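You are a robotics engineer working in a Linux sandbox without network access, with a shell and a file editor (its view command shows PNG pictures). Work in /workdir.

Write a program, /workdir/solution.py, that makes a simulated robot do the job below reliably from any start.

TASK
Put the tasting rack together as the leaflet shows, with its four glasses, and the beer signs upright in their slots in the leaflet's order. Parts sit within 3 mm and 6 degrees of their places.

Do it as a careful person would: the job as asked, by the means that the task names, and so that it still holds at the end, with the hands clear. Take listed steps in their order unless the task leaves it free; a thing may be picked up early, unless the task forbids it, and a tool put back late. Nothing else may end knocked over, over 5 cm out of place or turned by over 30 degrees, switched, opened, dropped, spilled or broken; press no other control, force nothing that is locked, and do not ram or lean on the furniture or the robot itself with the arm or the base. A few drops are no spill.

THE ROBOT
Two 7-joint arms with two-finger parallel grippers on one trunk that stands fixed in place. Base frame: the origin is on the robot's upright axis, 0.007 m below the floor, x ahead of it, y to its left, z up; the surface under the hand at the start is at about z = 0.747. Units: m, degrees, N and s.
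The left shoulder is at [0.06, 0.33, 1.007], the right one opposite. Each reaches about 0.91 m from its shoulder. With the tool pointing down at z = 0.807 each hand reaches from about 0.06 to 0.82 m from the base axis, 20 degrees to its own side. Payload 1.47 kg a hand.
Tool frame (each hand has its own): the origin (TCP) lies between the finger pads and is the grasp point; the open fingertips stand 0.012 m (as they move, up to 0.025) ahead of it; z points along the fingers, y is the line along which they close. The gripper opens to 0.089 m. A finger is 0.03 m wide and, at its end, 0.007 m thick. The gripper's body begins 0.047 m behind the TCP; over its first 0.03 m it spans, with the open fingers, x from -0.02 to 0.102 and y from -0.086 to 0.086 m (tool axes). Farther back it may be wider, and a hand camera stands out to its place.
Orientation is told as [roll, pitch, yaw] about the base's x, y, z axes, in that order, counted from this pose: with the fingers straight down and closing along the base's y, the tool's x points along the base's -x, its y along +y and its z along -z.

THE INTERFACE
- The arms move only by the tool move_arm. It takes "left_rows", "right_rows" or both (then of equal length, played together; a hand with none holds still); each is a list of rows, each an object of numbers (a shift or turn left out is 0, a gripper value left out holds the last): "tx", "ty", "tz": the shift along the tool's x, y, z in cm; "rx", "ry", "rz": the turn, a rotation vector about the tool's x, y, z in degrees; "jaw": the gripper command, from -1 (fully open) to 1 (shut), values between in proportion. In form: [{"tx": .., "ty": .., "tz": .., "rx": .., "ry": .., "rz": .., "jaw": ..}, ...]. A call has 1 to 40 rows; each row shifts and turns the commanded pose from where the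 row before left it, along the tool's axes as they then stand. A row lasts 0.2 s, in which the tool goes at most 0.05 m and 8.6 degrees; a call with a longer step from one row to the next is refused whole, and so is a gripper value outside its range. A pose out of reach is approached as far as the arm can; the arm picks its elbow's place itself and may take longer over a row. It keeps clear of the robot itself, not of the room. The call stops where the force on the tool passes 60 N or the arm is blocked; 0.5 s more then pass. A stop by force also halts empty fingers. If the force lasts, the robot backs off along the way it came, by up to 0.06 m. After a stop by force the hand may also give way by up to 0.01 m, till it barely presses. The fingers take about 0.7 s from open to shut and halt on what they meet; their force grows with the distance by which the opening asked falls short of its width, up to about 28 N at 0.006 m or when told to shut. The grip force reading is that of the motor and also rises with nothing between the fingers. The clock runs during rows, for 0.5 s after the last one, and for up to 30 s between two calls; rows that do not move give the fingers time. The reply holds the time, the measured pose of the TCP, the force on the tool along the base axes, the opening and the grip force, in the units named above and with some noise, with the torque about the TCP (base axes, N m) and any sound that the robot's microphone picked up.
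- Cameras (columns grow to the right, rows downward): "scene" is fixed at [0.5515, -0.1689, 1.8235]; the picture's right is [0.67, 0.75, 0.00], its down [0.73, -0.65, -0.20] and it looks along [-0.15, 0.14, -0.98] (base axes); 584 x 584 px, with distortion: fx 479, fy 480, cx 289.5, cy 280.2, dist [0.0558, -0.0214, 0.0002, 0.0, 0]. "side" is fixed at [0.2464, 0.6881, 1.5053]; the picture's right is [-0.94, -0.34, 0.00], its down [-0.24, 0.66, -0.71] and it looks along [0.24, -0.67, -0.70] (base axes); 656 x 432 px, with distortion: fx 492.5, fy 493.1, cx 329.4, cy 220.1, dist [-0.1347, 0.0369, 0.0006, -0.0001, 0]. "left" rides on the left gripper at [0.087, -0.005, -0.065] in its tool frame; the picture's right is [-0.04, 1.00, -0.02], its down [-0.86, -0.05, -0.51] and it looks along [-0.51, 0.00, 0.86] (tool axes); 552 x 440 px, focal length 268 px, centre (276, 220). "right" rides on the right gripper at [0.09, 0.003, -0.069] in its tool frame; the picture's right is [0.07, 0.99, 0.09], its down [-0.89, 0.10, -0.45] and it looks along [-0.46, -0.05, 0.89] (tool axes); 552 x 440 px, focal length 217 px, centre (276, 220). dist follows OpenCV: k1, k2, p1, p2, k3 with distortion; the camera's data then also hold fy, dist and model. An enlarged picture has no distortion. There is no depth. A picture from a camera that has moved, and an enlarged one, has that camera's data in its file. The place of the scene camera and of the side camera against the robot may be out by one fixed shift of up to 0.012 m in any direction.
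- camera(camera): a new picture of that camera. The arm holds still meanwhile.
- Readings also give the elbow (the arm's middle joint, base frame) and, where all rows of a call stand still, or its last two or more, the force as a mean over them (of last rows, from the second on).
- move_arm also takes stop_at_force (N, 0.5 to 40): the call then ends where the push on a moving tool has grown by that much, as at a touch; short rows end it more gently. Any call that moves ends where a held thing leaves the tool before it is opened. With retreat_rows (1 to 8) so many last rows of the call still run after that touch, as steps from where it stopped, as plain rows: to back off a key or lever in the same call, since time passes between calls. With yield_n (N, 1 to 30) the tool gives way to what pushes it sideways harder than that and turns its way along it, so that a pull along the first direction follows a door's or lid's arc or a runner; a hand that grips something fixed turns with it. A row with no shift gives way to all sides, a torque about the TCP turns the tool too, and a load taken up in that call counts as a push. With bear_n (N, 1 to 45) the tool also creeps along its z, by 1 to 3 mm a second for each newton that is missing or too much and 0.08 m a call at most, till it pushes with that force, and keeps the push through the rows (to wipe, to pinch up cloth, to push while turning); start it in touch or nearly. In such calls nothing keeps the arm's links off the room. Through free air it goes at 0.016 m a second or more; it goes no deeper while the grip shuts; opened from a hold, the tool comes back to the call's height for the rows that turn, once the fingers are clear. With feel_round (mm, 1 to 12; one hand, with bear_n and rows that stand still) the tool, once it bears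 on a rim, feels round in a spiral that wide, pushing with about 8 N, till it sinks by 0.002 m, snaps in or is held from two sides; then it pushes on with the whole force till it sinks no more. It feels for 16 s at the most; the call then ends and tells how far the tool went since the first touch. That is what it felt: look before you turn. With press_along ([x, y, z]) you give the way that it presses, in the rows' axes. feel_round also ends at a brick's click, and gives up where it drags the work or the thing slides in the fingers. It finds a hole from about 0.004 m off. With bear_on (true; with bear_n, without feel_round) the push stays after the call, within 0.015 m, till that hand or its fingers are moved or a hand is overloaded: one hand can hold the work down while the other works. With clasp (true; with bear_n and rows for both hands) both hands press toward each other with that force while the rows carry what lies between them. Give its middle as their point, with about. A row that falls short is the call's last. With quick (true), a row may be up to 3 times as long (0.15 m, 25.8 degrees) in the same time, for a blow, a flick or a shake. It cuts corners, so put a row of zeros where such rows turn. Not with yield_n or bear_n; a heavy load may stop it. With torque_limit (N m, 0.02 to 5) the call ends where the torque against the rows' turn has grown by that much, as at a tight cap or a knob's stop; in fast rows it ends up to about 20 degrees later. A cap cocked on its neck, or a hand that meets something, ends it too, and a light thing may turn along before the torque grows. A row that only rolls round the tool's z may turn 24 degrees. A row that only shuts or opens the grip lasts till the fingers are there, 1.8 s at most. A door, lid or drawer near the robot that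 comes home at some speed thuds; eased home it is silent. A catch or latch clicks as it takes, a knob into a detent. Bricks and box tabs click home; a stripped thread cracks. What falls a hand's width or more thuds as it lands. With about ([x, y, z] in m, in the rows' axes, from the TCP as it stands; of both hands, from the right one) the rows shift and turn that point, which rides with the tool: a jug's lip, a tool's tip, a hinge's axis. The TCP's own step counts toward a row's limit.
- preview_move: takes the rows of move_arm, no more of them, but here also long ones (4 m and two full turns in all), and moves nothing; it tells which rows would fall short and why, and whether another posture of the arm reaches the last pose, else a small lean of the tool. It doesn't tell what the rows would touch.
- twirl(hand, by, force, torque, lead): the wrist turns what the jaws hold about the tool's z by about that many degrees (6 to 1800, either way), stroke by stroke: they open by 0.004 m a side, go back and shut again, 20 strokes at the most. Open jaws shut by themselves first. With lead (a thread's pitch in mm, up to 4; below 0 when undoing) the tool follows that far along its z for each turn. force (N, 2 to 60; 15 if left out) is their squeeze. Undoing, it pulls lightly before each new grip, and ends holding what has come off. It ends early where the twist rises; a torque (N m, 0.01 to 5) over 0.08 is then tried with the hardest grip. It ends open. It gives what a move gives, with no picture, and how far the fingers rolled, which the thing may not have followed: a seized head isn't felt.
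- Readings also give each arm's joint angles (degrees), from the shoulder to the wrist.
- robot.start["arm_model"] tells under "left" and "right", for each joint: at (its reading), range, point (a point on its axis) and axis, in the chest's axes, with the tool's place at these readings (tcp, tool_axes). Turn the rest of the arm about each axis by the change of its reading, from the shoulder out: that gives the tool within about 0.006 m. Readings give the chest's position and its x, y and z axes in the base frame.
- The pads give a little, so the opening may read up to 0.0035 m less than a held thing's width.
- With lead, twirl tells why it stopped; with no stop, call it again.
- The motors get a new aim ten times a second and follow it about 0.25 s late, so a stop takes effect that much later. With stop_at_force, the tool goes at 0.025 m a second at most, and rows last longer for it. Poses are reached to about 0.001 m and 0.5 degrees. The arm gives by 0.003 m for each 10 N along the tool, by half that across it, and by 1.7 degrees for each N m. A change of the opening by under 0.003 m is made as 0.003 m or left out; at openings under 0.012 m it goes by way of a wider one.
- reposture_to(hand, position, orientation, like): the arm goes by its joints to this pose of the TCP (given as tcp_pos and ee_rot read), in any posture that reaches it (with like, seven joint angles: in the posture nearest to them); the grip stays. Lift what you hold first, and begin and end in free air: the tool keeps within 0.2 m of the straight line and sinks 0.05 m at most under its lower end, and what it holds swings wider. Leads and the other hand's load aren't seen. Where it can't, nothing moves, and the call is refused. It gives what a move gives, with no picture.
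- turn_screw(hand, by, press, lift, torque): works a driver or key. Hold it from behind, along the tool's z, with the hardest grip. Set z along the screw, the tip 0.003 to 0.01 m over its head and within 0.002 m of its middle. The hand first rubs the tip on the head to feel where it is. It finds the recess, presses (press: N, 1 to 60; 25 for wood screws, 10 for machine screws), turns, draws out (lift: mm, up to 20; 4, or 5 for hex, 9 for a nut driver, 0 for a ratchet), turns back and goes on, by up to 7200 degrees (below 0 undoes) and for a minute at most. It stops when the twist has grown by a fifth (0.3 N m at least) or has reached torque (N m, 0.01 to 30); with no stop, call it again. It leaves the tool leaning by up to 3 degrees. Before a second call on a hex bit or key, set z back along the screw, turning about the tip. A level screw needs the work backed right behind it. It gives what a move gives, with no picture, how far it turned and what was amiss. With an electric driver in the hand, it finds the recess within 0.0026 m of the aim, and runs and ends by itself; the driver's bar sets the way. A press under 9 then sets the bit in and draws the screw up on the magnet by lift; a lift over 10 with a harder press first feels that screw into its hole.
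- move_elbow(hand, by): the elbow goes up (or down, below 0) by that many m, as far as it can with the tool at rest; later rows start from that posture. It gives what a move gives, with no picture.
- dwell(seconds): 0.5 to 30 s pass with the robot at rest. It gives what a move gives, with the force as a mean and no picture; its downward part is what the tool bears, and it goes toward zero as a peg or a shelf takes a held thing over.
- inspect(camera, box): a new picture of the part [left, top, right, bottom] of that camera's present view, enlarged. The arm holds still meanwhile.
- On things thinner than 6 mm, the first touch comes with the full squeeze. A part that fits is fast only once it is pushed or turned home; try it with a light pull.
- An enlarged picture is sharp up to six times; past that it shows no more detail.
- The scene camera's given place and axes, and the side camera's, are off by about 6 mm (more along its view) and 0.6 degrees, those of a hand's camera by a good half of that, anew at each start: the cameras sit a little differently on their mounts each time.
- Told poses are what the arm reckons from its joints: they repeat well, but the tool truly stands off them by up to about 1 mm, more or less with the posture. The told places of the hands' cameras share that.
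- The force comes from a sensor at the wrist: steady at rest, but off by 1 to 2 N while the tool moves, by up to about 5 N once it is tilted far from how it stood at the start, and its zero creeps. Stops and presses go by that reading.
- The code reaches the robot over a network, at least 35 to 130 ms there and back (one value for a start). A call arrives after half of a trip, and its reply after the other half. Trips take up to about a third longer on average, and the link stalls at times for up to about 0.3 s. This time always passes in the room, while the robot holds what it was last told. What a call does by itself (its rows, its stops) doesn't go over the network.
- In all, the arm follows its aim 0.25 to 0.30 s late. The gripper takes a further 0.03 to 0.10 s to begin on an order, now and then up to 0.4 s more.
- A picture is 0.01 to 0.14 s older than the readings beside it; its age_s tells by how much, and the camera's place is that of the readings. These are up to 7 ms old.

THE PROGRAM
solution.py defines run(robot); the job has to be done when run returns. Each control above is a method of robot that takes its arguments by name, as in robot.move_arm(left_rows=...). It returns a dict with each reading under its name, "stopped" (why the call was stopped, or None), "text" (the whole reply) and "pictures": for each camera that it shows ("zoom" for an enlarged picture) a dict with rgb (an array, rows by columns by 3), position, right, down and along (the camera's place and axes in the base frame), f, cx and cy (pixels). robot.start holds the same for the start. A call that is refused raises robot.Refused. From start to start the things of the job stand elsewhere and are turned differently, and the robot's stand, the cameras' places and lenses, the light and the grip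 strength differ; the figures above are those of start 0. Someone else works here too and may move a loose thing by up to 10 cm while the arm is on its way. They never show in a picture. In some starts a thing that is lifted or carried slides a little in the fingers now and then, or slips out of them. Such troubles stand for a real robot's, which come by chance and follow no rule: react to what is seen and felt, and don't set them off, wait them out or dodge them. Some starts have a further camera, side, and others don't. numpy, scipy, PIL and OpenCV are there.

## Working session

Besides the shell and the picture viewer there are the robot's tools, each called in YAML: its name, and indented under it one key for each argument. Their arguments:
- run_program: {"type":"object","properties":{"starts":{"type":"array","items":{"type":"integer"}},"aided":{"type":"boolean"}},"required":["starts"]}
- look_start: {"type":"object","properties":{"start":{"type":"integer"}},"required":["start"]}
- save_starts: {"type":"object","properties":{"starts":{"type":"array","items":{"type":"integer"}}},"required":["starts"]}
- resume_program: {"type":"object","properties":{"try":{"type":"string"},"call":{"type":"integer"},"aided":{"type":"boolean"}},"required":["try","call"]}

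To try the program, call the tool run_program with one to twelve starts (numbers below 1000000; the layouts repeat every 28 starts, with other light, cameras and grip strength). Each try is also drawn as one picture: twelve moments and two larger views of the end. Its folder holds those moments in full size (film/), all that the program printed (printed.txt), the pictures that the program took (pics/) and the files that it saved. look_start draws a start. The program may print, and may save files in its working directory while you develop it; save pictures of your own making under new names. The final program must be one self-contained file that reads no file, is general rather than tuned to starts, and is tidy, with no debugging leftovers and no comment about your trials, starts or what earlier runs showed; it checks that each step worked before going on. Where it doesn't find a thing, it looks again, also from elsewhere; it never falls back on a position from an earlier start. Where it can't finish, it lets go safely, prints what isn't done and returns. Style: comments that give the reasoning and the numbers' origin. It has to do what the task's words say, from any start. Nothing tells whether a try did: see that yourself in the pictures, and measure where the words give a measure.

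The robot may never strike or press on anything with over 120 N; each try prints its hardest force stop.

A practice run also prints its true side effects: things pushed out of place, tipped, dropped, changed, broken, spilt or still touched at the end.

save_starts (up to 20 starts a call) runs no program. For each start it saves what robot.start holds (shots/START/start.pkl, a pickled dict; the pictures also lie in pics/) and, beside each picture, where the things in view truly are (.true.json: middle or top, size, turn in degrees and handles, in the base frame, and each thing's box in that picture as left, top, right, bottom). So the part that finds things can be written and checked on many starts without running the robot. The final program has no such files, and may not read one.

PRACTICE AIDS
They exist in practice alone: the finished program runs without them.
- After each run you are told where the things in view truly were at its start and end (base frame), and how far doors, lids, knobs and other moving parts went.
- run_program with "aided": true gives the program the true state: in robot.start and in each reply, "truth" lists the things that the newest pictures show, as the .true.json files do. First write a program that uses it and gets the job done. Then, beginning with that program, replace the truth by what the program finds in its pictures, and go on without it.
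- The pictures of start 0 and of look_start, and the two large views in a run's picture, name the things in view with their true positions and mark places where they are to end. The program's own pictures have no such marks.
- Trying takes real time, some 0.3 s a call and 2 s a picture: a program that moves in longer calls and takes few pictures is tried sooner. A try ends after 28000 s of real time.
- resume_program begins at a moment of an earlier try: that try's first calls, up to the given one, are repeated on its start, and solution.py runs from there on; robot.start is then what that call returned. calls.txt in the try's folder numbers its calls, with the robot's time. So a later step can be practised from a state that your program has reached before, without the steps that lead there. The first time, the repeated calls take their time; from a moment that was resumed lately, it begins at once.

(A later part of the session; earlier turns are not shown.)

```bash
cd /workdir; cat src/k_*.py
```

```text
# ---------------------------------------------------------------------------
# Choosing the hand, the hold and any stop on the way
# ---------------------------------------------------------------------------

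LET_GO = 0.004              # each finger opens this far to let go

Leg = collections.namedtuple("Leg", "cost arm grasp seat")


class Planner:
    """Plans how one part is moved. `failures` counts the kinds of hold that have not worked for it."""

    def __init__(self, job, part, failures):
        self.job, self.part, self.failures = job, part, failures
        self.grasps, self.boxes = part.grasps(), job.obstacles(part)
        self.strains, self.rooms = {}, {}

    def strain(self, arm, tool):
        """The hand comes from above, so it leans by 60 degrees at most and closes about level."""
        slant = abs(tool[2, 1])
        if tool[2, 2] > -0.5 or slant > 0.6:
            return np.inf
        key = (arm, *np.round(tool, 4).ravel())
        if key not in self.strains:
            self.strains[key] = 4 * slant + max(self.job.strain(arm, shift(z=rise) @ tool) for rise in (0.0, 0.07))
        return self.strains[key]

    def room(self, tool, grasp, opened):
        """The least distance of the hand from the table and from all but the part, as it opens."""
        key = (grasp.width, opened, *np.round(tool, 4).ravel())
        if key not in self.rooms:
            tool = shift(z=0.003 * grasp.low) @ tool    # there the tips are meant to touch
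            points = skin(hand_boxes(tool, grasp.width + 2 * opened) + finger_boxes(tool, grasp.width))
            self.rooms[key] = min(clearance(points, self.boxes), points[:, 2].min() - self.job.table_z)
        return self.rooms[key]

    def direct(self, source, seat):
        """The best leg that takes the part from the frame `source` to `seat`, or None."""
        options = []
        seats = [(turned, turned.T) for turned in map(seat.turned, self.part.TURNS)]
        for arm, grasp in itertools.product(self.job.arms, self.grasps):
            take = source @ grasp.T
            cost = (grasp.cost + self.strain(arm, take) + 2 * norm(take[:3, 3] - arm.shoulder)
                    + self.failures[arm, grasp.kind])
            if cost < np.inf:
                options += [Leg(cost + self.strain(arm, T @ grasp.T) + 0.1 * norm(T[:3, 0] - source[:3, 0]),
                                arm, grasp, turned) for turned, T in seats]
        best = None
        for leg in cheapest_first(options, lambda option: option.cost):
            if best and leg.cost > best.cost:
                break
            rooms = np.array([self.room(source @ leg.grasp.T, leg.grasp, leg.grasp.room),
                              self.room(leg.seat.T @ leg.grasp.T, leg.grasp, LET_GO)])
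            cost = leg.cost + np.maximum(1 - rooms / 0.005, 0).sum()
            if rooms.min() > MM and (not best or cost < best.cost):
                best = leg._replace(cost=cost)
        return best

    def empty_holes(self):
        """The holes in the paddle and the block in which the part can wait."""
        job, holes = self.job, []
        if self.part in job.uprights:
            holes = [(job.paddle, (x, RACK_Y, 90)) for x in (-MORTISE_X, MORTISE_X)] + [(job.block, at) for at in STOCK[:2]]
        elif self.part in job.signs:
            holes = [(job.paddle, (x, SLOT_Y, 0)) for x in STATIONS] + [(job.block, at) for at in STOCK[2:]]
        seats = [Seat(holder.at(x, y, 0, degrees), holder) for holder, (x, y, degrees) in holes]
        return [seat for seat in seats if all(norm(part.T[:3, 3] - seat.T[:3, 3]) > 0.003 for part in job.parts)]

    def bare_spots(self, rest):
        """Roomy spots on the table, in handy places, at which the part can rest in this way."""
        job = self.job
        points = at_height(GROUND, job.table_z)
        room = cv2.distanceTransform(job.bare_table(points).astype(np.uint8), cv2.DIST_L2, 3) * CELL
        seats = []
        for handy in ((0.5, -0.25), (0.5, 0.0), (0.5, 0.25)):
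            spot = points.reshape(-1, 3)[(norm(GROUND - handy) - 6 * np.minimum(room, 0.08)).argmin()]
            seats += [Seat(self.part.resting(rest, spot, degrees)) for degrees in range(0, 360 if rest[0] else 180, 45)]
        return [seat for seat in seats if clearance(skin(self.part.bulk(seat.T)), self.boxes) > 0.012]

    def first_leg(self, seat):
        """The first leg of the best way to the seat: straight there, or else by way of ever less steady stops."""
        source = self.part.T
        standing, *lying = self.part.RESTS
        stages = [self.empty_holes] + [lambda rest=rest: self.bare_spots(rest) for rest in (standing, *lying)]
        onward, best = [(0.0, seat)], self.direct(source, seat)
        for extra, stage in enumerate(stages, 1):
            if best and best.cost < 4 + 2 * extra:      # a stop could hardly be better
                break
            goals = sorted(onward, key=lambda goal: goal[0])[:5]
            for stop in stage():
                legs = [(self.direct(stop.T, goal), cost) for cost, goal in goals]
                remaining = extra + min((leg.cost + cost for leg, cost in legs if leg), default=np.inf)
                if remaining < np.inf:
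                    onward.append((remaining, stop))
                    leg = self.direct(source, stop)
                    if leg and (not best or leg.cost + remaining < best.cost):
                        best = leg._replace(cost=leg.cost + remaining)
        if best is None:
            raise Mishap(f"no hand can bring the {self.part.name} to its place")
        return best
```

```bash
cd /workdir; cat src/l_*.py; cat dev/dbg.py
```

```text
# ---------------------------------------------------------------------------
# The job
# ---------------------------------------------------------------------------

HOVER = 0.009               # a part waits this far over its hole while it is measured
CLOSE = spread(0.6, 0.6, 0.5, 0.6, 0.6, 0.6)           # a part that is right where it is expected


class Assembler(Surveyor):
    def __init__(self, robot):
        super().__init__(robot)
        self.strayed = set()                            # the paddle or the block, once it was missed
        self.places = {}                                # where each part belongs

    # -- measuring ----------------------------------------------------------

    def close_ups(self, points, margin, holder):
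        """Pictures of the points from the hands, nearest first, each lined up on the holder if there is one."""
        def distance(arm):
            return norm(self.rig.sight(arm.side).T[:3, 3] - points.mean(0))

        # A camera's aim is good to about 0.15 degrees: too little from afar, unless it can be lined up.
        views = [self.rig.close_up(arm.side, points, margin) for arm in sorted(self.arms, key=distance)
                 if in_sight(self.rig.sight(arm.side), points) > 0.2 and distance(arm) < (0.8 if holder else 0.42)]
        return self.follow_holder(views, holder) if holder else views

    def follow_holder(self, views, holder):
        """Measure where the paddle or the block lies now. Returns the pictures that agree on it."""
        before = holder.T
        self.settle(views[:1], holder, before, spread(0.5, 0.5, 0, 0, 0, 0.2), spread(3, 3, 0, 0, 0, 1))
        for view in views[1:]:
            fit([view], [holder], {view.wobble: 2 * WOBBLE}, self.known)
        fit(views, [holder], {holder: spread(1, 1, 0, 0, 0, 0.3), **{view.wobble: WOBBLE for view in views}},
            self.known, search=False)
        views = [view for view in views if support([view], holder, self.known)[0] > 0.55]
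        if not views:
            holder.T = before
            self.strayed.add(holder)
            raise Mishap(f"the {holder.name} is not where it was")
        self.carry_along(holder)
        return views

    def measure(self, views, part, *loose):
        expected = part.T
        if self.settle(views, part, expected, np.minimum(loose[0], CLOSE), *loose) < 0.45:
            part.T = expected
            raise Mishap(f"the {part.name} is not where it should be")

    # -- handling -----------------------------------------------------------

    def over(self, tool, part):
        """The pose above a hold, in the plane of the pads, at which the hand can open fully."""
        way = unit(Z - tool[2, 1] * tool[:3, 1])
        points, boxes = skin(hand_boxes(tool, OPEN) + finger_boxes(tool, OPEN / 2)), self.obstacles(part)
        heights = np.arange(0.045, 0.12, 0.012)
        return frame(way * next((h for h in heights if clearance(points + h * way, boxes) > 0.004), heights[-1])) @ tool

    def pick(self, arm, part, grasp):
        self.travel(arm, self.over(part.T @ grasp.T, part), OPEN)
        views = self.close_ups(part.corners(), 0.04, part.seat and part.seat.holder)
        self.measure(views, part, part.doubt())
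        goal = part.T @ grasp.T
        above = self.over(goal, part)
        self.go(arm, straight(arm.command, above, 0.005) + [above] * 3, grasp.width + 2 * grasp.room)
        if grasp.low and lean_of(part.T) > 80 * DEG:
            # A flat part is only a few mm thick, so the surface is felt for. The tips advance as they close.
            arm.follow(straight(above, shift(z=-0.008) @ goal, 0.003), stop_at_force=3)
            advance = (fingertip(grasp.width) - fingertip(arm.width)) * -goal[2, 2]
            blocked, goal = arm.tool[2, 3] > goal[2, 3] + 0.002, shift(z=advance + 0.0006) @ arm.tool
            self.go(arm, [goal])
        else:
            blocked = arm.follow(straight(above, goal, 0.004), stop_at_force=6) and arm.tool[2, 3] > goal[2, 3] + 0.003
        if blocked:
            raise Mishap(f"the fingers met something on their way to the {part.name}")
        self.go(arm, [arm.command] * 3, 0.0)
        if not -0.005 < arm.width - grasp.width < 0.005 or arm.width < 0.0012:
            raise Mishap(f"the fingers closed to {arm.width / MM:.0f} mm on the {part.name}")
        arm.load, arm.in_hand, part.seat = part, inverse(arm.tool) @ part.T, None
        goal = arm.command
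        if arm.follow(straight(goal, shift(z=part.DEPTH * self.size.mm / 2 + 0.014) @ goal, 0.005), stop_at_force=20):
            arm.follow(straight(arm.command, goal, 0.003) if arm.load else [], stop_at_force=20)
            arm.load = None
            raise Mishap(f"the {part.name} did not come up")

    def insert(self, arm, part, seat):
        """Measure the part against its hole and lower it. Its play is about 0.6 mm a side, and no push is needed."""
        def tool_for(height):
            return shift(z=height) @ seat.T @ inverse(arm.in_hand)

        def home():
            if not arm.load:
                raise Mishap(f"the {part.name} slipped out of the fingers")
            return part.T[2, 3] - seat.T[2, 3] < 0.002

        depth, misses = part.DEPTH * self.size.mm, 0
        self.travel(arm, tool_for(depth + HOVER + 0.01))    # it may have slid down on the way
        self.watch(arm.other, part.corners(), [arm.command], across=0.5, inertia=1.5)
        for _ in range(8):
            views = self.close_ups(np.r_[part.corners(), part.corners(seat.T)], 0.025, seat.holder)
            # Between the pads it can only slide in their plane and swing about the closing line.
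            closing = np.abs(arm.in_hand[1, :3])
            slid = spread(*(4 - 3.4 * closing), *(0.8 + 5 * closing))
            self.measure(views, part, slid, 2.5 * slid)
            arm.in_hand = inverse(arm.tool) @ part.T
            hover = tool_for(depth + HOVER)
            change = six_of(inverse(arm.command) @ hover)
            self.go(arm, straight(arm.command, hover, 0.004) + [hover])
            if norm((hover[:3, :3] @ change[:3])[:2]) > 0.004 or norm(change[3:]) > 3 * DEG:
                continue
            arm.follow(straight(hover, tool_for(-0.0015), 0.002), stop_at_force=5)
            if not home() and misses and part in self.uprights + self.signs:
                arm.follow([arm.command] * 5, bear_n=8, feel_round=4, press_along=(-arm.command[2, :3]).tolist())
            if home():
                return
            misses += 1
            self.go(arm, straight(arm.command, hover, 0.005))
        raise Mishap(f"the {part.name} does not go in")

    def lower(self, arm, distance):
        """Lower the hand till what it holds touches."""
        arm.follow(straight(arm.command, shift(z=-distance) @ arm.command, 0.003), stop_at_force=3)

    def put(self, arm, part, seat):
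        if seat.holder:
            self.insert(arm, part, seat)
        else:
            self.travel(arm, shift(z=0.025) @ seat.T @ inverse(arm.in_hand))
            self.lower(arm, 0.032)
        self.let_go(arm, part)

    def let_go(self, arm, part):
        """Open a little, as neighbours may stand close, rise, and open fully."""
        arm.load = None
        self.go(arm, [arm.command] * 3, arm.width + 2 * LET_GO + 0.002)
        self.go(arm, straight(arm.command, shift(z=0.01) @ self.over(arm.command, part), 0.01))
        self.go(arm, [arm.command] * 3, OPEN)

    def inspect(self, part, seat):
        self.measure(self.close_ups(part.corners(), 0.025, seat.holder), part, spread(1.5, 1.5, 2, 2, 2, 2))
        if seat.holder and part.sits_in(seat):
            part.seat = Seat(part.T, seat.holder)

    def bring(self, part, leg):
        _, arm, grasp, seat = leg
        origin = part.seat or Seat(part.T)
        arrival = shift(z=part.DEPTH * self.size.mm + HOVER) @ seat.T
        take = self.over(part.T @ grasp.T, part)
        self.watch(arm.other, part.corners(arrival), arm.sweep(arm.command, take) + arm.sweep(take, arrival @ grasp.T),
                   across=0.5)
        self.pick(arm, part, grasp)
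        try:
            self.put(arm, part, seat)
        finally:
            # A part that could not be fitted goes back: into its slot, or else just onto that place.
            for back in (origin, Seat(origin.T)):
                with contextlib.suppress(Mishap):
                    if arm.load:
                        self.put(arm, part, back)
        self.inspect(part, seat)

    def free_hands(self):
        """Set down whatever is still held, and get the fingers out from among the things."""
        for arm in self.arms:
            part = arm.load
            if part:
                self.lower(arm, part.corners()[:, 2].min() - self.table_z + 0.01)
            if arm.width < OPEN - 0.003:
                with contextlib.suppress(Mishap):
                    self.let_go(arm, part)

    def install(self, part, seat, lost=False):
        """Bring a part into its seat. After a mishap the things are found anew, wherever they now are."""
        self.places[part] = seat
        failures, origin = collections.Counter(), part.T
        for _ in range(12):
            leg = None
            try:
                while self.strayed:
                    self.find_again(self.strayed.pop())
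                if lost:
                    self.locate(part, [origin, seat.T])
                    lost = False
                if part.sits_in(seat):
                    part.seat = Seat(part.T, seat.holder)
                    return
                leg, origin = Planner(self, part, failures).first_leg(seat), part.T
                self.bring(part, leg)
            except Mishap as mishap:
                print(f"Looking again: {mishap}.")
                self.free_hands()
                lost = True
                if leg:
                    failures[leg.arm, leg.grasp.kind] += 0.4
        raise Mishap(f"the {part.name} could not be fitted")

    def find_again(self, holder):
        middle = at_height(holder.T[:2, 3], self.table_z)
        views = [self.look_at(self.nearer_arm(middle), middle, 0.22, HIGH_STANDS), self.rig.picture("scene")]
        self.search(holder.name, lambda newest: self.find_holder(newest, holder), views)

    # -- the leaflet's steps ------------------------------------------------

    def assemble(self):
        """Uprights, rail, signs, glasses. Far places come first, so that near ones can serve as stops."""
        paddle = self.paddle

        def far_first(places):
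            return sorted(places, key=lambda place: -norm(place[1].T[:3, 3] - self.block.T[:3, 3]))

        mortises = [Seat(paddle.at(x, RACK_Y, 0, 90), paddle) for x in (-MORTISE_X, MORTISE_X)]
        for upright, seat in far_first(zip(self.uprights, mortises)):
            self.install(upright, seat)
        first, second = (upright.at(z=UPRIGHT[2] + RAIL[2])[:3, 3] for upright in self.uprights)
        self.install(self.rail, Seat(flat((first + second) / 2, np.arctan2(*(second - first)[1::-1])), paddle))
        for sign, seat in far_first(zip(self.signs, [Seat(paddle.at(x, SLOT_Y), paddle) for x in STATIONS])):
            self.install(sign, seat)
        for glass, x in zip(self.glasses, STATIONS):
            hole = self.rail.at(x)
            self.install(glass, Seat(flat([*hole[:2, 3], paddle.T[2, 3]], yaw_of(hole)), paddle))

    def review(self):
        """Draw both hands well back and look the rack over; whatever is not seen in its place is seen to."""
        for arm in self.arms:
            self.watch(arm, self.paddle.corners()[:8], [arm.other.command], stands=HIGH_STANDS)
        views = self.close_ups(np.concatenate([part.corners() for part in self.parts]), 0.02, self.paddle)
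        seen = {part: support(views, part, self.known) for part in self.parts}
        amiss = [part for part, (share, count) in seen.items() if share < 0.4 and count > 12]
        for part in amiss:
            self.install(part, self.places[part], lost=True)
        return not amiss

    def unfinished(self):
        return [part.name for part in self.parts
                if not (part.seat and part in self.places and part.sits_in(self.places[part]))]


def run(robot):
    job = Assembler(robot)
    try:
        job.survey()
        job.assemble()
        if not job.review():
            job.review()
    except (Mishap, robot.Refused) as mishap:
        print(f"Giving up: {mishap}.")
    finally:
        job.free_hands()
    missing = job.unfinished()
    print(f"Not in place: {', '.join(missing)}." if missing else "The rack is complete.")

import pickle,time,traceback,sys
np.set_printoptions(precision=3,suppress=True,linewidth=200)
LOG=open('log.txt','w'); REC=[]; ST=dict(truth=[],t=0,n=0,J=None)
def log(*a): print('%4d %5.0f'%(ST['n'],ST['t']),*a,file=LOG,flush=True)
def mmdeg(T):
    s=six_of(T); return np.round(np.r_[s[:3]/MM,s[3:]/DEG],1)
def camname(v): return [c for c,m in ST['J'].rig.mounts.items() if m is v.mount][0]
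def pack(v):
    if 'pack' not in v._derived: v._derived['pack']=cv2.imencode('.png',v.rgb)[1]
    return dict(rgb=v._derived['pack'],told=v.told,focal=v.focal,centre=v.centre,dist=v.distortion,cam=camname(v),wobble=v.wobble.T,screens=v.screens)
class Spy:
    def __init__(s,r): s._r=r; s.start=r.start; s.Refused=r.Refused
    def __getattr__(s,n):
        f=getattr(s._r,n)
        def g(**k):
            ST['n']+=1; r=f(**k)
            if 'time' in r: ST['t']=r['time']; ST['last']=r
            if r.get('truth') and n in('camera','inspect'): ST['truth']=[t for t in ST['truth'] if ST.get('tn')==ST['n']-1]+r['truth']; ST['tn']=ST['n']
            return r
        return g
_f=Arm.follow
def follow(self,poses,width=None,**o):
    r=_f(self,poses,width,**o); p=Posture(self.shoulder,self.tool); L=ST['last']
    log('   ',self.side[0],len(poses),np.round(self.tool[:3,3],4),'e',mmdeg(inverse(poses[-1])@self.tool)[:3],'w%.1f'%(self.width/MM),'F',self.force,'M',L[self.side+'_wrist_torque'],'spin %.0f'%(p.spin/DEG),'elb %.0f'%((self.posture.elbow-p.elbow)[1]*self.outward/MM),'gap %.0f'%(self.posture.gap(self.other.posture)/MM),o or '',r or '',[l for l in L['text'].split('\n') if 'sound' in l or 'heard' in l] or '')
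    return r
Arm.follow=follow
def bodies_of(J): return [J.leaflet,J.paddle,J.block,J.rest,J.rail,*J.uprights,*J.signs,*J.glasses]
def snap(tag,views,**k):
    J=ST['J']; B=bodies_of(J)
    REC.append(dict(tag=tag,n=ST['n'],views=[pack(v) for v in views],T=[b.T for b in B],known=[b in J.known for b in B],mounts={c:m.T for c,m in J.rig.mounts.items()},size=J.size.mm,lsize=J.leaflet.size.mm,table=J.table,table_z=J.table_z,truth=ST['truth'],**{a:(B.index(b) if isinstance(b,Body) else b) for a,b in k.items()}))
def terr(b):
    c=b.corners(); c=(c.min(0)+c.max(0))/2
    T=[t for t in ST['truth'] if t['name'].endswith(b.name)]
    return min((np.round((c-t['centre'])/MM,1) for t in T),key=norm) if T else ''
def wrapm(cls,name,pre=None,post=None):
    f=getattr(cls,name)
    def g(self,*a,**k):
        c=pre(self,*a,**k) if pre else None
        r=f(self,*a,**k)
        if post: post(self,c,r,*a,**k)
        return r
    setattr(cls,name,g)
def pre_m(J,views,part,prior,**k): snap('measure',views,part=part,prior=prior); return part.T
wrapm(Assembler,'measure',pre_m,lambda J,T,r,views,part,prior,**k: log('  measure#%d'%(len(REC)-1),part.name,mmdeg(inverse(T)@part.T),[(camname(v)[0],'%.2f/%d'%support([v],part,J.known)) for v in views],np.round(J.scores,2),terr(part)))
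wrapm(Assembler,'note',lambda J,m: log('MISHAP',m))
wrapm(Assembler,'follow_paddle',lambda J,v:J.paddle.T,lambda J,T,r,views: log('  paddle',mmdeg(inverse(T)@J.paddle.T)[[0,1,5]],[(camname(v)[0],'%.2f/%d'%support([v],J.paddle,J.known),mmdeg(v.wobble.T)[:3]) for v in views]))
wrapm(Assembler,'plan',None,lambda J,c,r,part,*a: log('PLAN',part.name,r and ('%.2f'%r[0],r[1].side,'w%.0f'%(r[2].width/MM),np.round(r[2].T[:3,3]/MM),np.round(r[2].T[:3,2],2))))
wrapm(Assembler,'inspect',None,lambda J,c,r,part,seat: log('SITS',part.name,mmdeg(inverse(seat.T)@part.T)))
for n in ('find_block','find_rail','find_glasses'):
    wrapm(Surveyor,n,lambda J,v,n=n,**k:snap(n,v),lambda J,c,r,v,n=n,**k: log(n,r,len(v)))
wrapm(Surveyor,'order_signs',lambda J,d,v:snap('order',v,drawn=d),lambda J,c,r,d,v: log('order',r,np.round(d).tolist(),getattr(J,'margins','')))
_ds=drawn_signs
def drawn_signs(v,l): snap('leaflet',[v]); return _ds(v,l)
wrapm(Surveyor,'gauge_cameras',None,lambda J,c,r: log('gauged',len(J.gauged),'size %.4f z %.4f'%(J.size.mm/MM,J.table_z),'wob',np.max([np.abs(mmdeg(v.wobble.T)) for v in J.gauged],0)))
wrapm(Mover,'__init__',lambda J,r: ST.update(J=J))
def run(robot):
    t0=time.process_time()
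    try:
        J=Assembler(Spy(robot)); J.survey(); log([(round(a,2),round(float(b),2)) for a,b,_ in J.results]); J.assemble()
    except Exception as e:
        log(traceback.format_exc()); print('FAIL',e)
    log('cpu',time.process_time()-t0)
    pickle.dump(REC,open('rec.pkl','wb'))
```

```bash
cd /workdir; cat dev/lib.py dev/ed.py dev/t8.py dev/l.sh dev/v.py dev/x3.py; ls; ls -d tries/* 2>/dev/null | tail -5
```

```text
import glob,pickle,sys,json,time
sys.path.insert(0,'/workdir/dev')
from mont import mont
from summ import truth
from rect import loadpic
for _f in sorted(glob.glob('/workdir/src/[a-z]_*.py')): exec(compile(open(_f).read(),_f,'exec'))
np.set_printoptions(precision=4,suppress=True,linewidth=160)
def draw(view,bodies,others=(),gam=0.7,up=1):
    im=(255*(view.rgb/255.)**gam).astype(np.uint8)
    if up>1: im=cv2.resize(im,None,fx=up,fy=up,interpolation=cv2.INTER_CUBIC)
    for b in bodies:
        e=Edges(view,b,[*bodies,*others],12)
        for p,m in zip(e.pixels,e.matched()):
            q=((p+0.5)*up-0.5)*16
            cv2.circle(im,(int(q[0]),int(q[1])),18,(0,255,0) if m else (255,0,0),-1,cv2.LINE_AA,4)
    return im
def mmdeg(T):
    s=six_of(T); return np.round(np.r_[s[:3]/MM,s[3:]/DEG],2)
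def tool_of(r,h): return frame(r[h+'_tcp_pos'],Rotation.from_euler('xyz',r[h+'_ee_rot'],degrees=True).as_matrix())@FINGERS_DOWN
def start_views(s,cams=('left','right','scene')):
    d=pickle.load(open(f'/workdir/shots/{s}/start.pkl','rb')); V=[]
    for c in cams:
        scr=[]
        for h in ('left','right'):
            T=tool_of(d,h); S=np.array(d['arm_model'][h]['point'][0])+d['chest position']
            scr+=finger_boxes(T,OPEN)+palm_boxes(T)+([] if h==c else camera_boxes(T)+Posture(S,T,np.array(d[h+'_elbow'])).boxes())
        V.append(View(d['pictures'][c],Error(),screens=scr))
    return V
def unpack(p,mounts):
    T=p['told']; pic=dict(rgb=p['rgb'],position=T[:3,3],right=T[:3,0],down=T[:3,1],along=T[:3,2],f=p['focal'][0],fy=p['focal'][1],cx=p['centre'][0]+.5,cy=p['centre'][1]+.5,dist=p['dist'])
    v=View(pic,mounts[p['cam']],Error(p['wobble']),p['screens']); v.cam=p['cam']; return v
class _R: Refused=Exception; start=pickle.load(open('/workdir/shots/0/start.pkl','rb'))
def bodies_of(J): return [J.leaflet,J.paddle,J.block,J.rest,J.rail,*J.uprights,*J.signs,*J.glasses]
def rundir(n): return sorted(glob.glob('/workdir/runs/%03d_*'%int(n) if '_' not in str(n) else '/workdir/runs/%03d_start%s'%(int(n.split('_')[0]),n.split('_')[1])))[0]
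def recs(n): return pickle.load(open(rundir(n)+'/rec.pkl','rb'))
def restore(r):
    J=Assembler(_R); B=bodies_of(J); J.size.mm=r['size']; J.leaflet.size.mm=r['lsize']; J.table=r['table']; J.table_z=r['table_z']
    for b,T in zip(B,r['T']): b.T=T
    J.known=[b for b,k in zip(B,r['known']) if k]
    for c,T in r['mounts'].items(): J.rig.mounts[c].T=T
    V=[unpack(dict(p,rgb=cv2.imdecode(p['rgb'],1)),J.rig.mounts) for p in r['views']]
    return J,V,(B[r['part']] if 'part' in r else None)
def sub(name,*pairs):
    import glob
    p=glob.glob(f'/workdir/src/{name}_*.py')[0] if len(name)==1 else name
    s=open(p).read()
    for a,b in zip(pairs[::2],pairs[1::2]):
        if isinstance(a,tuple):
            i=s.index(a[0]); j=s.index(a[1],i+1) if a[1] else len(s); s=s[:i]+b+s[j:]
        else:
            assert s.count(a)==1,(name,s.count(a),a); s=s.replace(a,b)
    open(p,'w').write(s)
# offline planner test with truth
exec(open('/workdir/dev/lib.py').read())
class R: Refused=Exception
def world(s):
    r=R(); r.start=pickle.load(open(f'/workdir/shots/{s}/start.pkl','rb')); TR=truth(s)
    J=Assembler(r); V=list(J.rig.first.values()); J.first_look(V); mm=J.size.mm; z=J.table_z
    def get(n): return [t for t in TR if n in t['name']]
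    U=np.array([t['centre'][:2] for t in get('upright')]); S={t['name'].split()[0]:np.array(t['centre'][:2]) for t in get('sign')}
    if len(U)<2 or len(S)<4 or len(get('tasting glass'))<4 or not get('rail'): return None
    sm=np.mean(list(S.values()),0); d=unit(U.mean(0)-sm)
    J.block.T=flat([*(sm+d*36*mm),z+18.4*mm],np.arctan2(d[1],d[0])); J.known+=[J.block,*J.carry_along(J.block)]
    J.signs=[min(J.signs,key=lambda p:norm(p.T[:2,3]-S[c])) for c in ('black','yellow','green','red')]
    t=get('rail')[0]; J.rail.T=flat([*t['centre'][:2],t['centre'][2]+6.1*mm],t['yaw']*DEG)
    for g,t in zip(J.glasses,get('tasting glass')): g.T=shift(*t['centre'][:2],z)
    J.known+=[J.rail,*J.glasses]
    return J
def fake(J,out):
    def install(part,seat,lost=False):
        for k in range(4):
            try: leg=Planner(J,part,collections.Counter()).first_leg(seat)
            except Mishap: out.append(part.name[0].upper()+'!!!'); part.T=seat.T; part.seat=seat; return
            part.T=leg.seat.T; part.seat=leg.seat if leg.seat.holder else None
            out.append('%s%s%s:%.1f%s'%(part.name[0],leg.arm.side[0].upper(),'%d/%d'%(leg.grasp.width/MM,leg.grasp.kind[1]) if leg.grasp.cost>0.45 else '',leg.cost,'' if part.sits_in(seat) else '>'+(leg.seat.holder.name if leg.seat.holder else 'table%d'%(lean_of(part.T)/DEG))))
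            if part.sits_in(seat): return
    J.install=install
if __name__=='__main__':
  for s in range(int(sys.argv[1]),int(sys.argv[2])):
    J=world(s); t0=time.time()
    if J is None: print(s,'incomplete truth'); continue
    out=[]; fake(J,out); J.assemble(); print(s,' '.join(out),'%.0fs'%(time.time()-t0),flush=True)
#!/bin/bash
# last run's log (or of the newest run of start $1)
cd /workdir; cat $(ls -d runs/*${1:+_start$1} | tail -1)/log.txt
exec(open('/workdir/dev/lib.py').read())
R=recs(sys.argv[1]); ims=[]
for i in map(int,sys.argv[2:]):
    J,V,p=restore(R[i]); T=p.T
    print(i,J.settle(V,p,p.T,R[i]['prior']),mmdeg(inverse(T)@p.T),[(v.cam,support([v],p,J.known)) for v in V])
    ims+=[draw(v,[p,J.paddle],J.known) for v in V]
mont(ims,cols=2)

MOVES=[]
_f2=Arm.follow
def follow2(self,poses,width=None,**o):
    q0=self.joints.copy(); c=self.command
    r=_f2(self,poses,width,**o)
    MOVES.append((self.side,q0,[c]+list(poses),self.joints.copy(),r)); log('      q',self.joints, ST['last']['text'][:400] if r else '')
    return r
Arm.follow=follow2
def chain(m,q):
    T=frame((0,0,1.007)); cols=[]
    for a,p,at,qq in zip(m['axis'],m['point'],m['at'],q):
        cols.append((apply(T,p),T[:3,:3]@a)); T=T@frame(p)@turn(np.array(a)*(qq-at)*DEG)@frame(-np.array(p))
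    T=T@frame(m['tcp'],np.array(m['tool_axes']).T)
    return T,np.array([np.r_[np.cross(a,T[:3,3]-p),a] for p,a in cols]).T
def planar(arm,m,tool):
    q=np.array([arm.bearing(tool[:3,3])/DEG,0,0,90,0,90,arm.joints[6]],float)
    for _ in range(30):
        T,J=chain(m,q); J[:,2]=0
        e=np.r_[tool[:3,3]-T[:3,3],Rotation.from_matrix(tool[:3,:3]@T[:3,:3].T).as_rotvec()]
        d=np.linalg.lstsq(J,e,rcond=1e-3)[0]/DEG; q+=d/max(1,np.abs(d).max()/20)
    return q
def run(robot):
    try:
        J=Assembler(Spy(robot))
        if robot.start['right_joint angles'][0]>90:
          for arm in J.arms:
            m=robot.start['arm_model'][arm.side]; q=planar(arm,m,arm.tool); log('want',q,'from',arm.joints,mmdeg(inverse(arm.tool)@chain(m,(q+arm.joints)/2)[0]))
            r=arm.robot.reposture_to(hand=arm.side,position=arm.tool[:3,3].tolist(),orientation=Rotation.from_matrix((arm.tool@FINGERS_DOWN)[:3,:3]).as_euler('xyz',degrees=True).tolist(),like=q.tolist())
            arm.update(r); log(arm.joints,mmdeg(inverse(arm.command)@arm.tool),r['text'][:300])
        J.survey(); J.assemble()
    except Exception as e:
        log(traceback.format_exc()); print('FAIL',e)
    pickle.dump(REC,open('rec.pkl','wb')); pickle.dump((robot.start['arm_model'],MOVES),open('moves.pkl','wb'))
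__pycache__
bak
dev
pics
runs
shots
solution.py
src
start0
```

```bash
cd /workdir; ls runs; ls runs/$(ls runs | tail -1); cat runs/$(ls runs | tail -1)/printed.txt | head
```

```text
003_start0
004_start0
005_start0
006_start1
007_start36
008_start0
008_start13
009_start0
009_start13
010_start4
011_start4
012_start4
013_start1
013_start10
013_start11
013_start2
013_start6
013_start9
014_start0
014_start12
014_start14
014_start15
014_start16
014_start17
014_start19
014_start20
014_start21
014_start22
014_start5
014_start8
015_start19
015_start20
calls.txt
film
film.png
log.txt
moves.pkl
pics
printed.txt
rec.pkl
solution.py
```

```bash
cd /workdir; python3 - <<'E'
import json,glob
f=glob.glob('shots/21/pics/*scene*.true.json')+glob.glob('shots/21/*scene*.true.json')
print(f); d=json.load(open(f[0]))
for t in (d if isinstance(d,list) else d.get('things',d)): print(t)
E
head -c 1500 runs/014_start21/calls.txt
```

```text
['shots/21/pics/000_scene.true.json']
{'name': 'tasting paddle', 'centre': [0.512, -0.002, 0.743], 'size': [0.435, 0.117, 0.019], 'yaw': -88.0, 'tilt': 0, 'foot_top_z': [0.733, 0.752], 'box': [289, 260, 447, 360]}
{'name': 'rack upright', 'centre': [0.496, -0.355, 0.774], 'size': [0.013, 0.062, 0.07], 'yaw': 43.0, 'tilt': 0, 'foot_top_z': [0.739, 0.809], 'box': [478, 384, 511, 396]}
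{'name': 'rack upright', 'centre': [0.569, -0.432, 0.774], 'size': [0.013, 0.062, 0.07], 'yaw': 43.0, 'tilt': 0, 'foot_top_z': [0.739, 0.809], 'box': [519, 375, 553, 388]}
{'name': 'glass rail', 'centre': [0.655, 0.078, 0.752], 'size': [0.35, 0.062, 0.013], 'yaw': 82.0, 'tilt': 0, 'foot_top_z': [0.746, 0.758], 'box': [316, 214, 430, 305]}
{'name': 'tasting glass', 'centre': [0.388, 0.189, 0.782], 'size': [0.056, 0.054, 0.098], 'yaw': -20.0, 'tilt': 0, 'foot_top_z': [0.733, 0.831], 'box': [273, 295, 295, 324]}
{'name': 'tasting glass', 'centre': [0.619, 0.299, 0.782], 'size': [0.056, 0.054, 0.098], 'yaw': -134.0, 'tilt': 0, 'foot_top_z': [0.733, 0.831], 'box': [287, 207, 307, 240]}
{'name': 'tasting glass', 'centre': [0.345, 0.506, 0.782], 'size': [0.056, 0.054, 0.098], 'yaw': -155.0, 'tilt': 0, 'foot_top_z': [0.733, 0.831], 'box': [162, 247, 191, 279]}
{'name': 'tasting glass', 'centre': [0.374, 0.326, 0.782], 'size': [0.056, 0.054, 0.098], 'yaw': 148.0, 'tilt': 0, 'foot_top_z': [0.733, 0.831], 'box': [225, 273, 249, 303]}
{'name': 'yellow beer sign', 'centre': [0.575, -0.315, 0.765], 'size': [0.049, 0.005, 0.045], 'yaw': 43.0, 'tilt': 0, 'foot_top_z': [0.743, 0.787], 'box': [485, 344, 499, 366]}
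{'name': 'green beer sign', 'centre': [0.613, -0.355, 0.765], 'size': [0.049, 0.005, 0.045], 'yaw': 43.0, 'tilt': 0, 'foot_top_z': [0.743, 0.787], 'box': [506, 340, 520, 362]}
{'name': 'red beer sign', 'centre': [0.537, -0.275, 0.765], 'size': [0.049, 0.005, 0.045], 'yaw': -137.0, 'tilt': 0, 'foot_top_z': [0.743, 0.787], 'box': [465, 348, 477, 370]}
{'name': 'black beer sign', 'centre': [0.651, -0.395, 0.765], 'size': [0.049, 0.005, 0.045], 'yaw': -137.0, 'tilt': 0, 'foot_top_z': [0.743, 0.787], 'box': [526, 336, 542, 358]}
{'name': 'slotted block', 'centre': [0.567, -0.36, 0.743], 'size': [0.153, 0.208, 0.019], 'yaw': -137.0, 'tilt': 0, 'foot_top_z': [0.733, 0.752], 'box': [454, 333, 555, 408]}
{'name': 'rack leaflet', 'centre': [0.855, -0.029, 0.875], 'size': [0.448, 0.205, 0.283], 'yaw': -93.0, 'tilt': 0, 'foot_top_z': [0.733, 1.016], 'box': [352, 103, 573, 273]}
{'name': 'wooden rest', 'centre': [0.643, 0.074, 0.739], 'size': [0.272, 0.08, 0.012], 'yaw': -93.0, 'tilt': 0, 'foot_top_z': [0.733, 0.746], 'box': [322, 229, 419, 302]}
1 8.2 s move_arm
2 11.1 s move_arm
3 11.1 s inspect
4 14.7 s move_arm
5 14.8 s inspect
6 18.5 s move_arm
7 19.5 s move_elbow
8 19.6 s inspect
9 22.9 s move_arm
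10 24.0 s move_elbow
11 24.0 s inspect
12 26.7 s move_arm
13 29.9 s move_arm
14 30.9 s move_elbow
15 31.0 s inspect
16 32.9 s move_arm
17 36.1 s move_arm
18 37.3 s move_elbow
19 37.4 s inspect
20 41.4 s move_arm
21 41.4 s inspect
22 44.6 s move_arm
23 44.7 s inspect
24 50.3 s move_arm
25 50.4 s camera
26 58.0 s move_arm
27 58.1 s camera
28 58.2 s camera
29 66.6 s inspect
30 68.5 s move_arm
31 68.6 s inspect
32 73.9 s move_arm
33 74.9 s move_elbow
34 77.3 s move_arm
35 77.4 s inspect
36 79.1 s move_arm
37 81.7 s move_arm
38 83.3 s move_arm
39 84.7 s move_arm
40 89.9 s move_arm
41 90.0 s inspect
42 90.0 s inspect
43 91.4 s move_arm
44 94.4 s move_arm
45 95.8 s move_arm
46 97.4 s move_arm
47 98.5 s move_arm
48 98.6 s inspect
49 98.7 s inspect
50 101.6 s move_arm
51 105.8 s move_arm
52 105.9 s inspect
53 106.0 s inspect
54 107.7 s move_arm
55 110.3 s move_arm
56 111.9 s move_arm
57 113.5 s move_arm
58 117.7 s move_arm
59 117.8 s inspect
60 117.8 s inspect
61 119.4 s move_arm
62 122.4 s move_arm
63 123.8 s move_arm
64 125.3 s move_arm
65 126.5 s move_arm
66 126.6 s inspect
67 126.7 s inspect
68 131.7 s move_arm
69 138.1 s move_arm
70 138.2 s inspect
71 138.3 s inspect
72 140.0 s move_arm
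73 142.6 s move_arm
74 144.4 s move_arm
75 145.8 s move_arm
76 148.8 s move_arm
77 148.9 s inspect
78 149.0 s inspect
79 150.4 s move_arm
```

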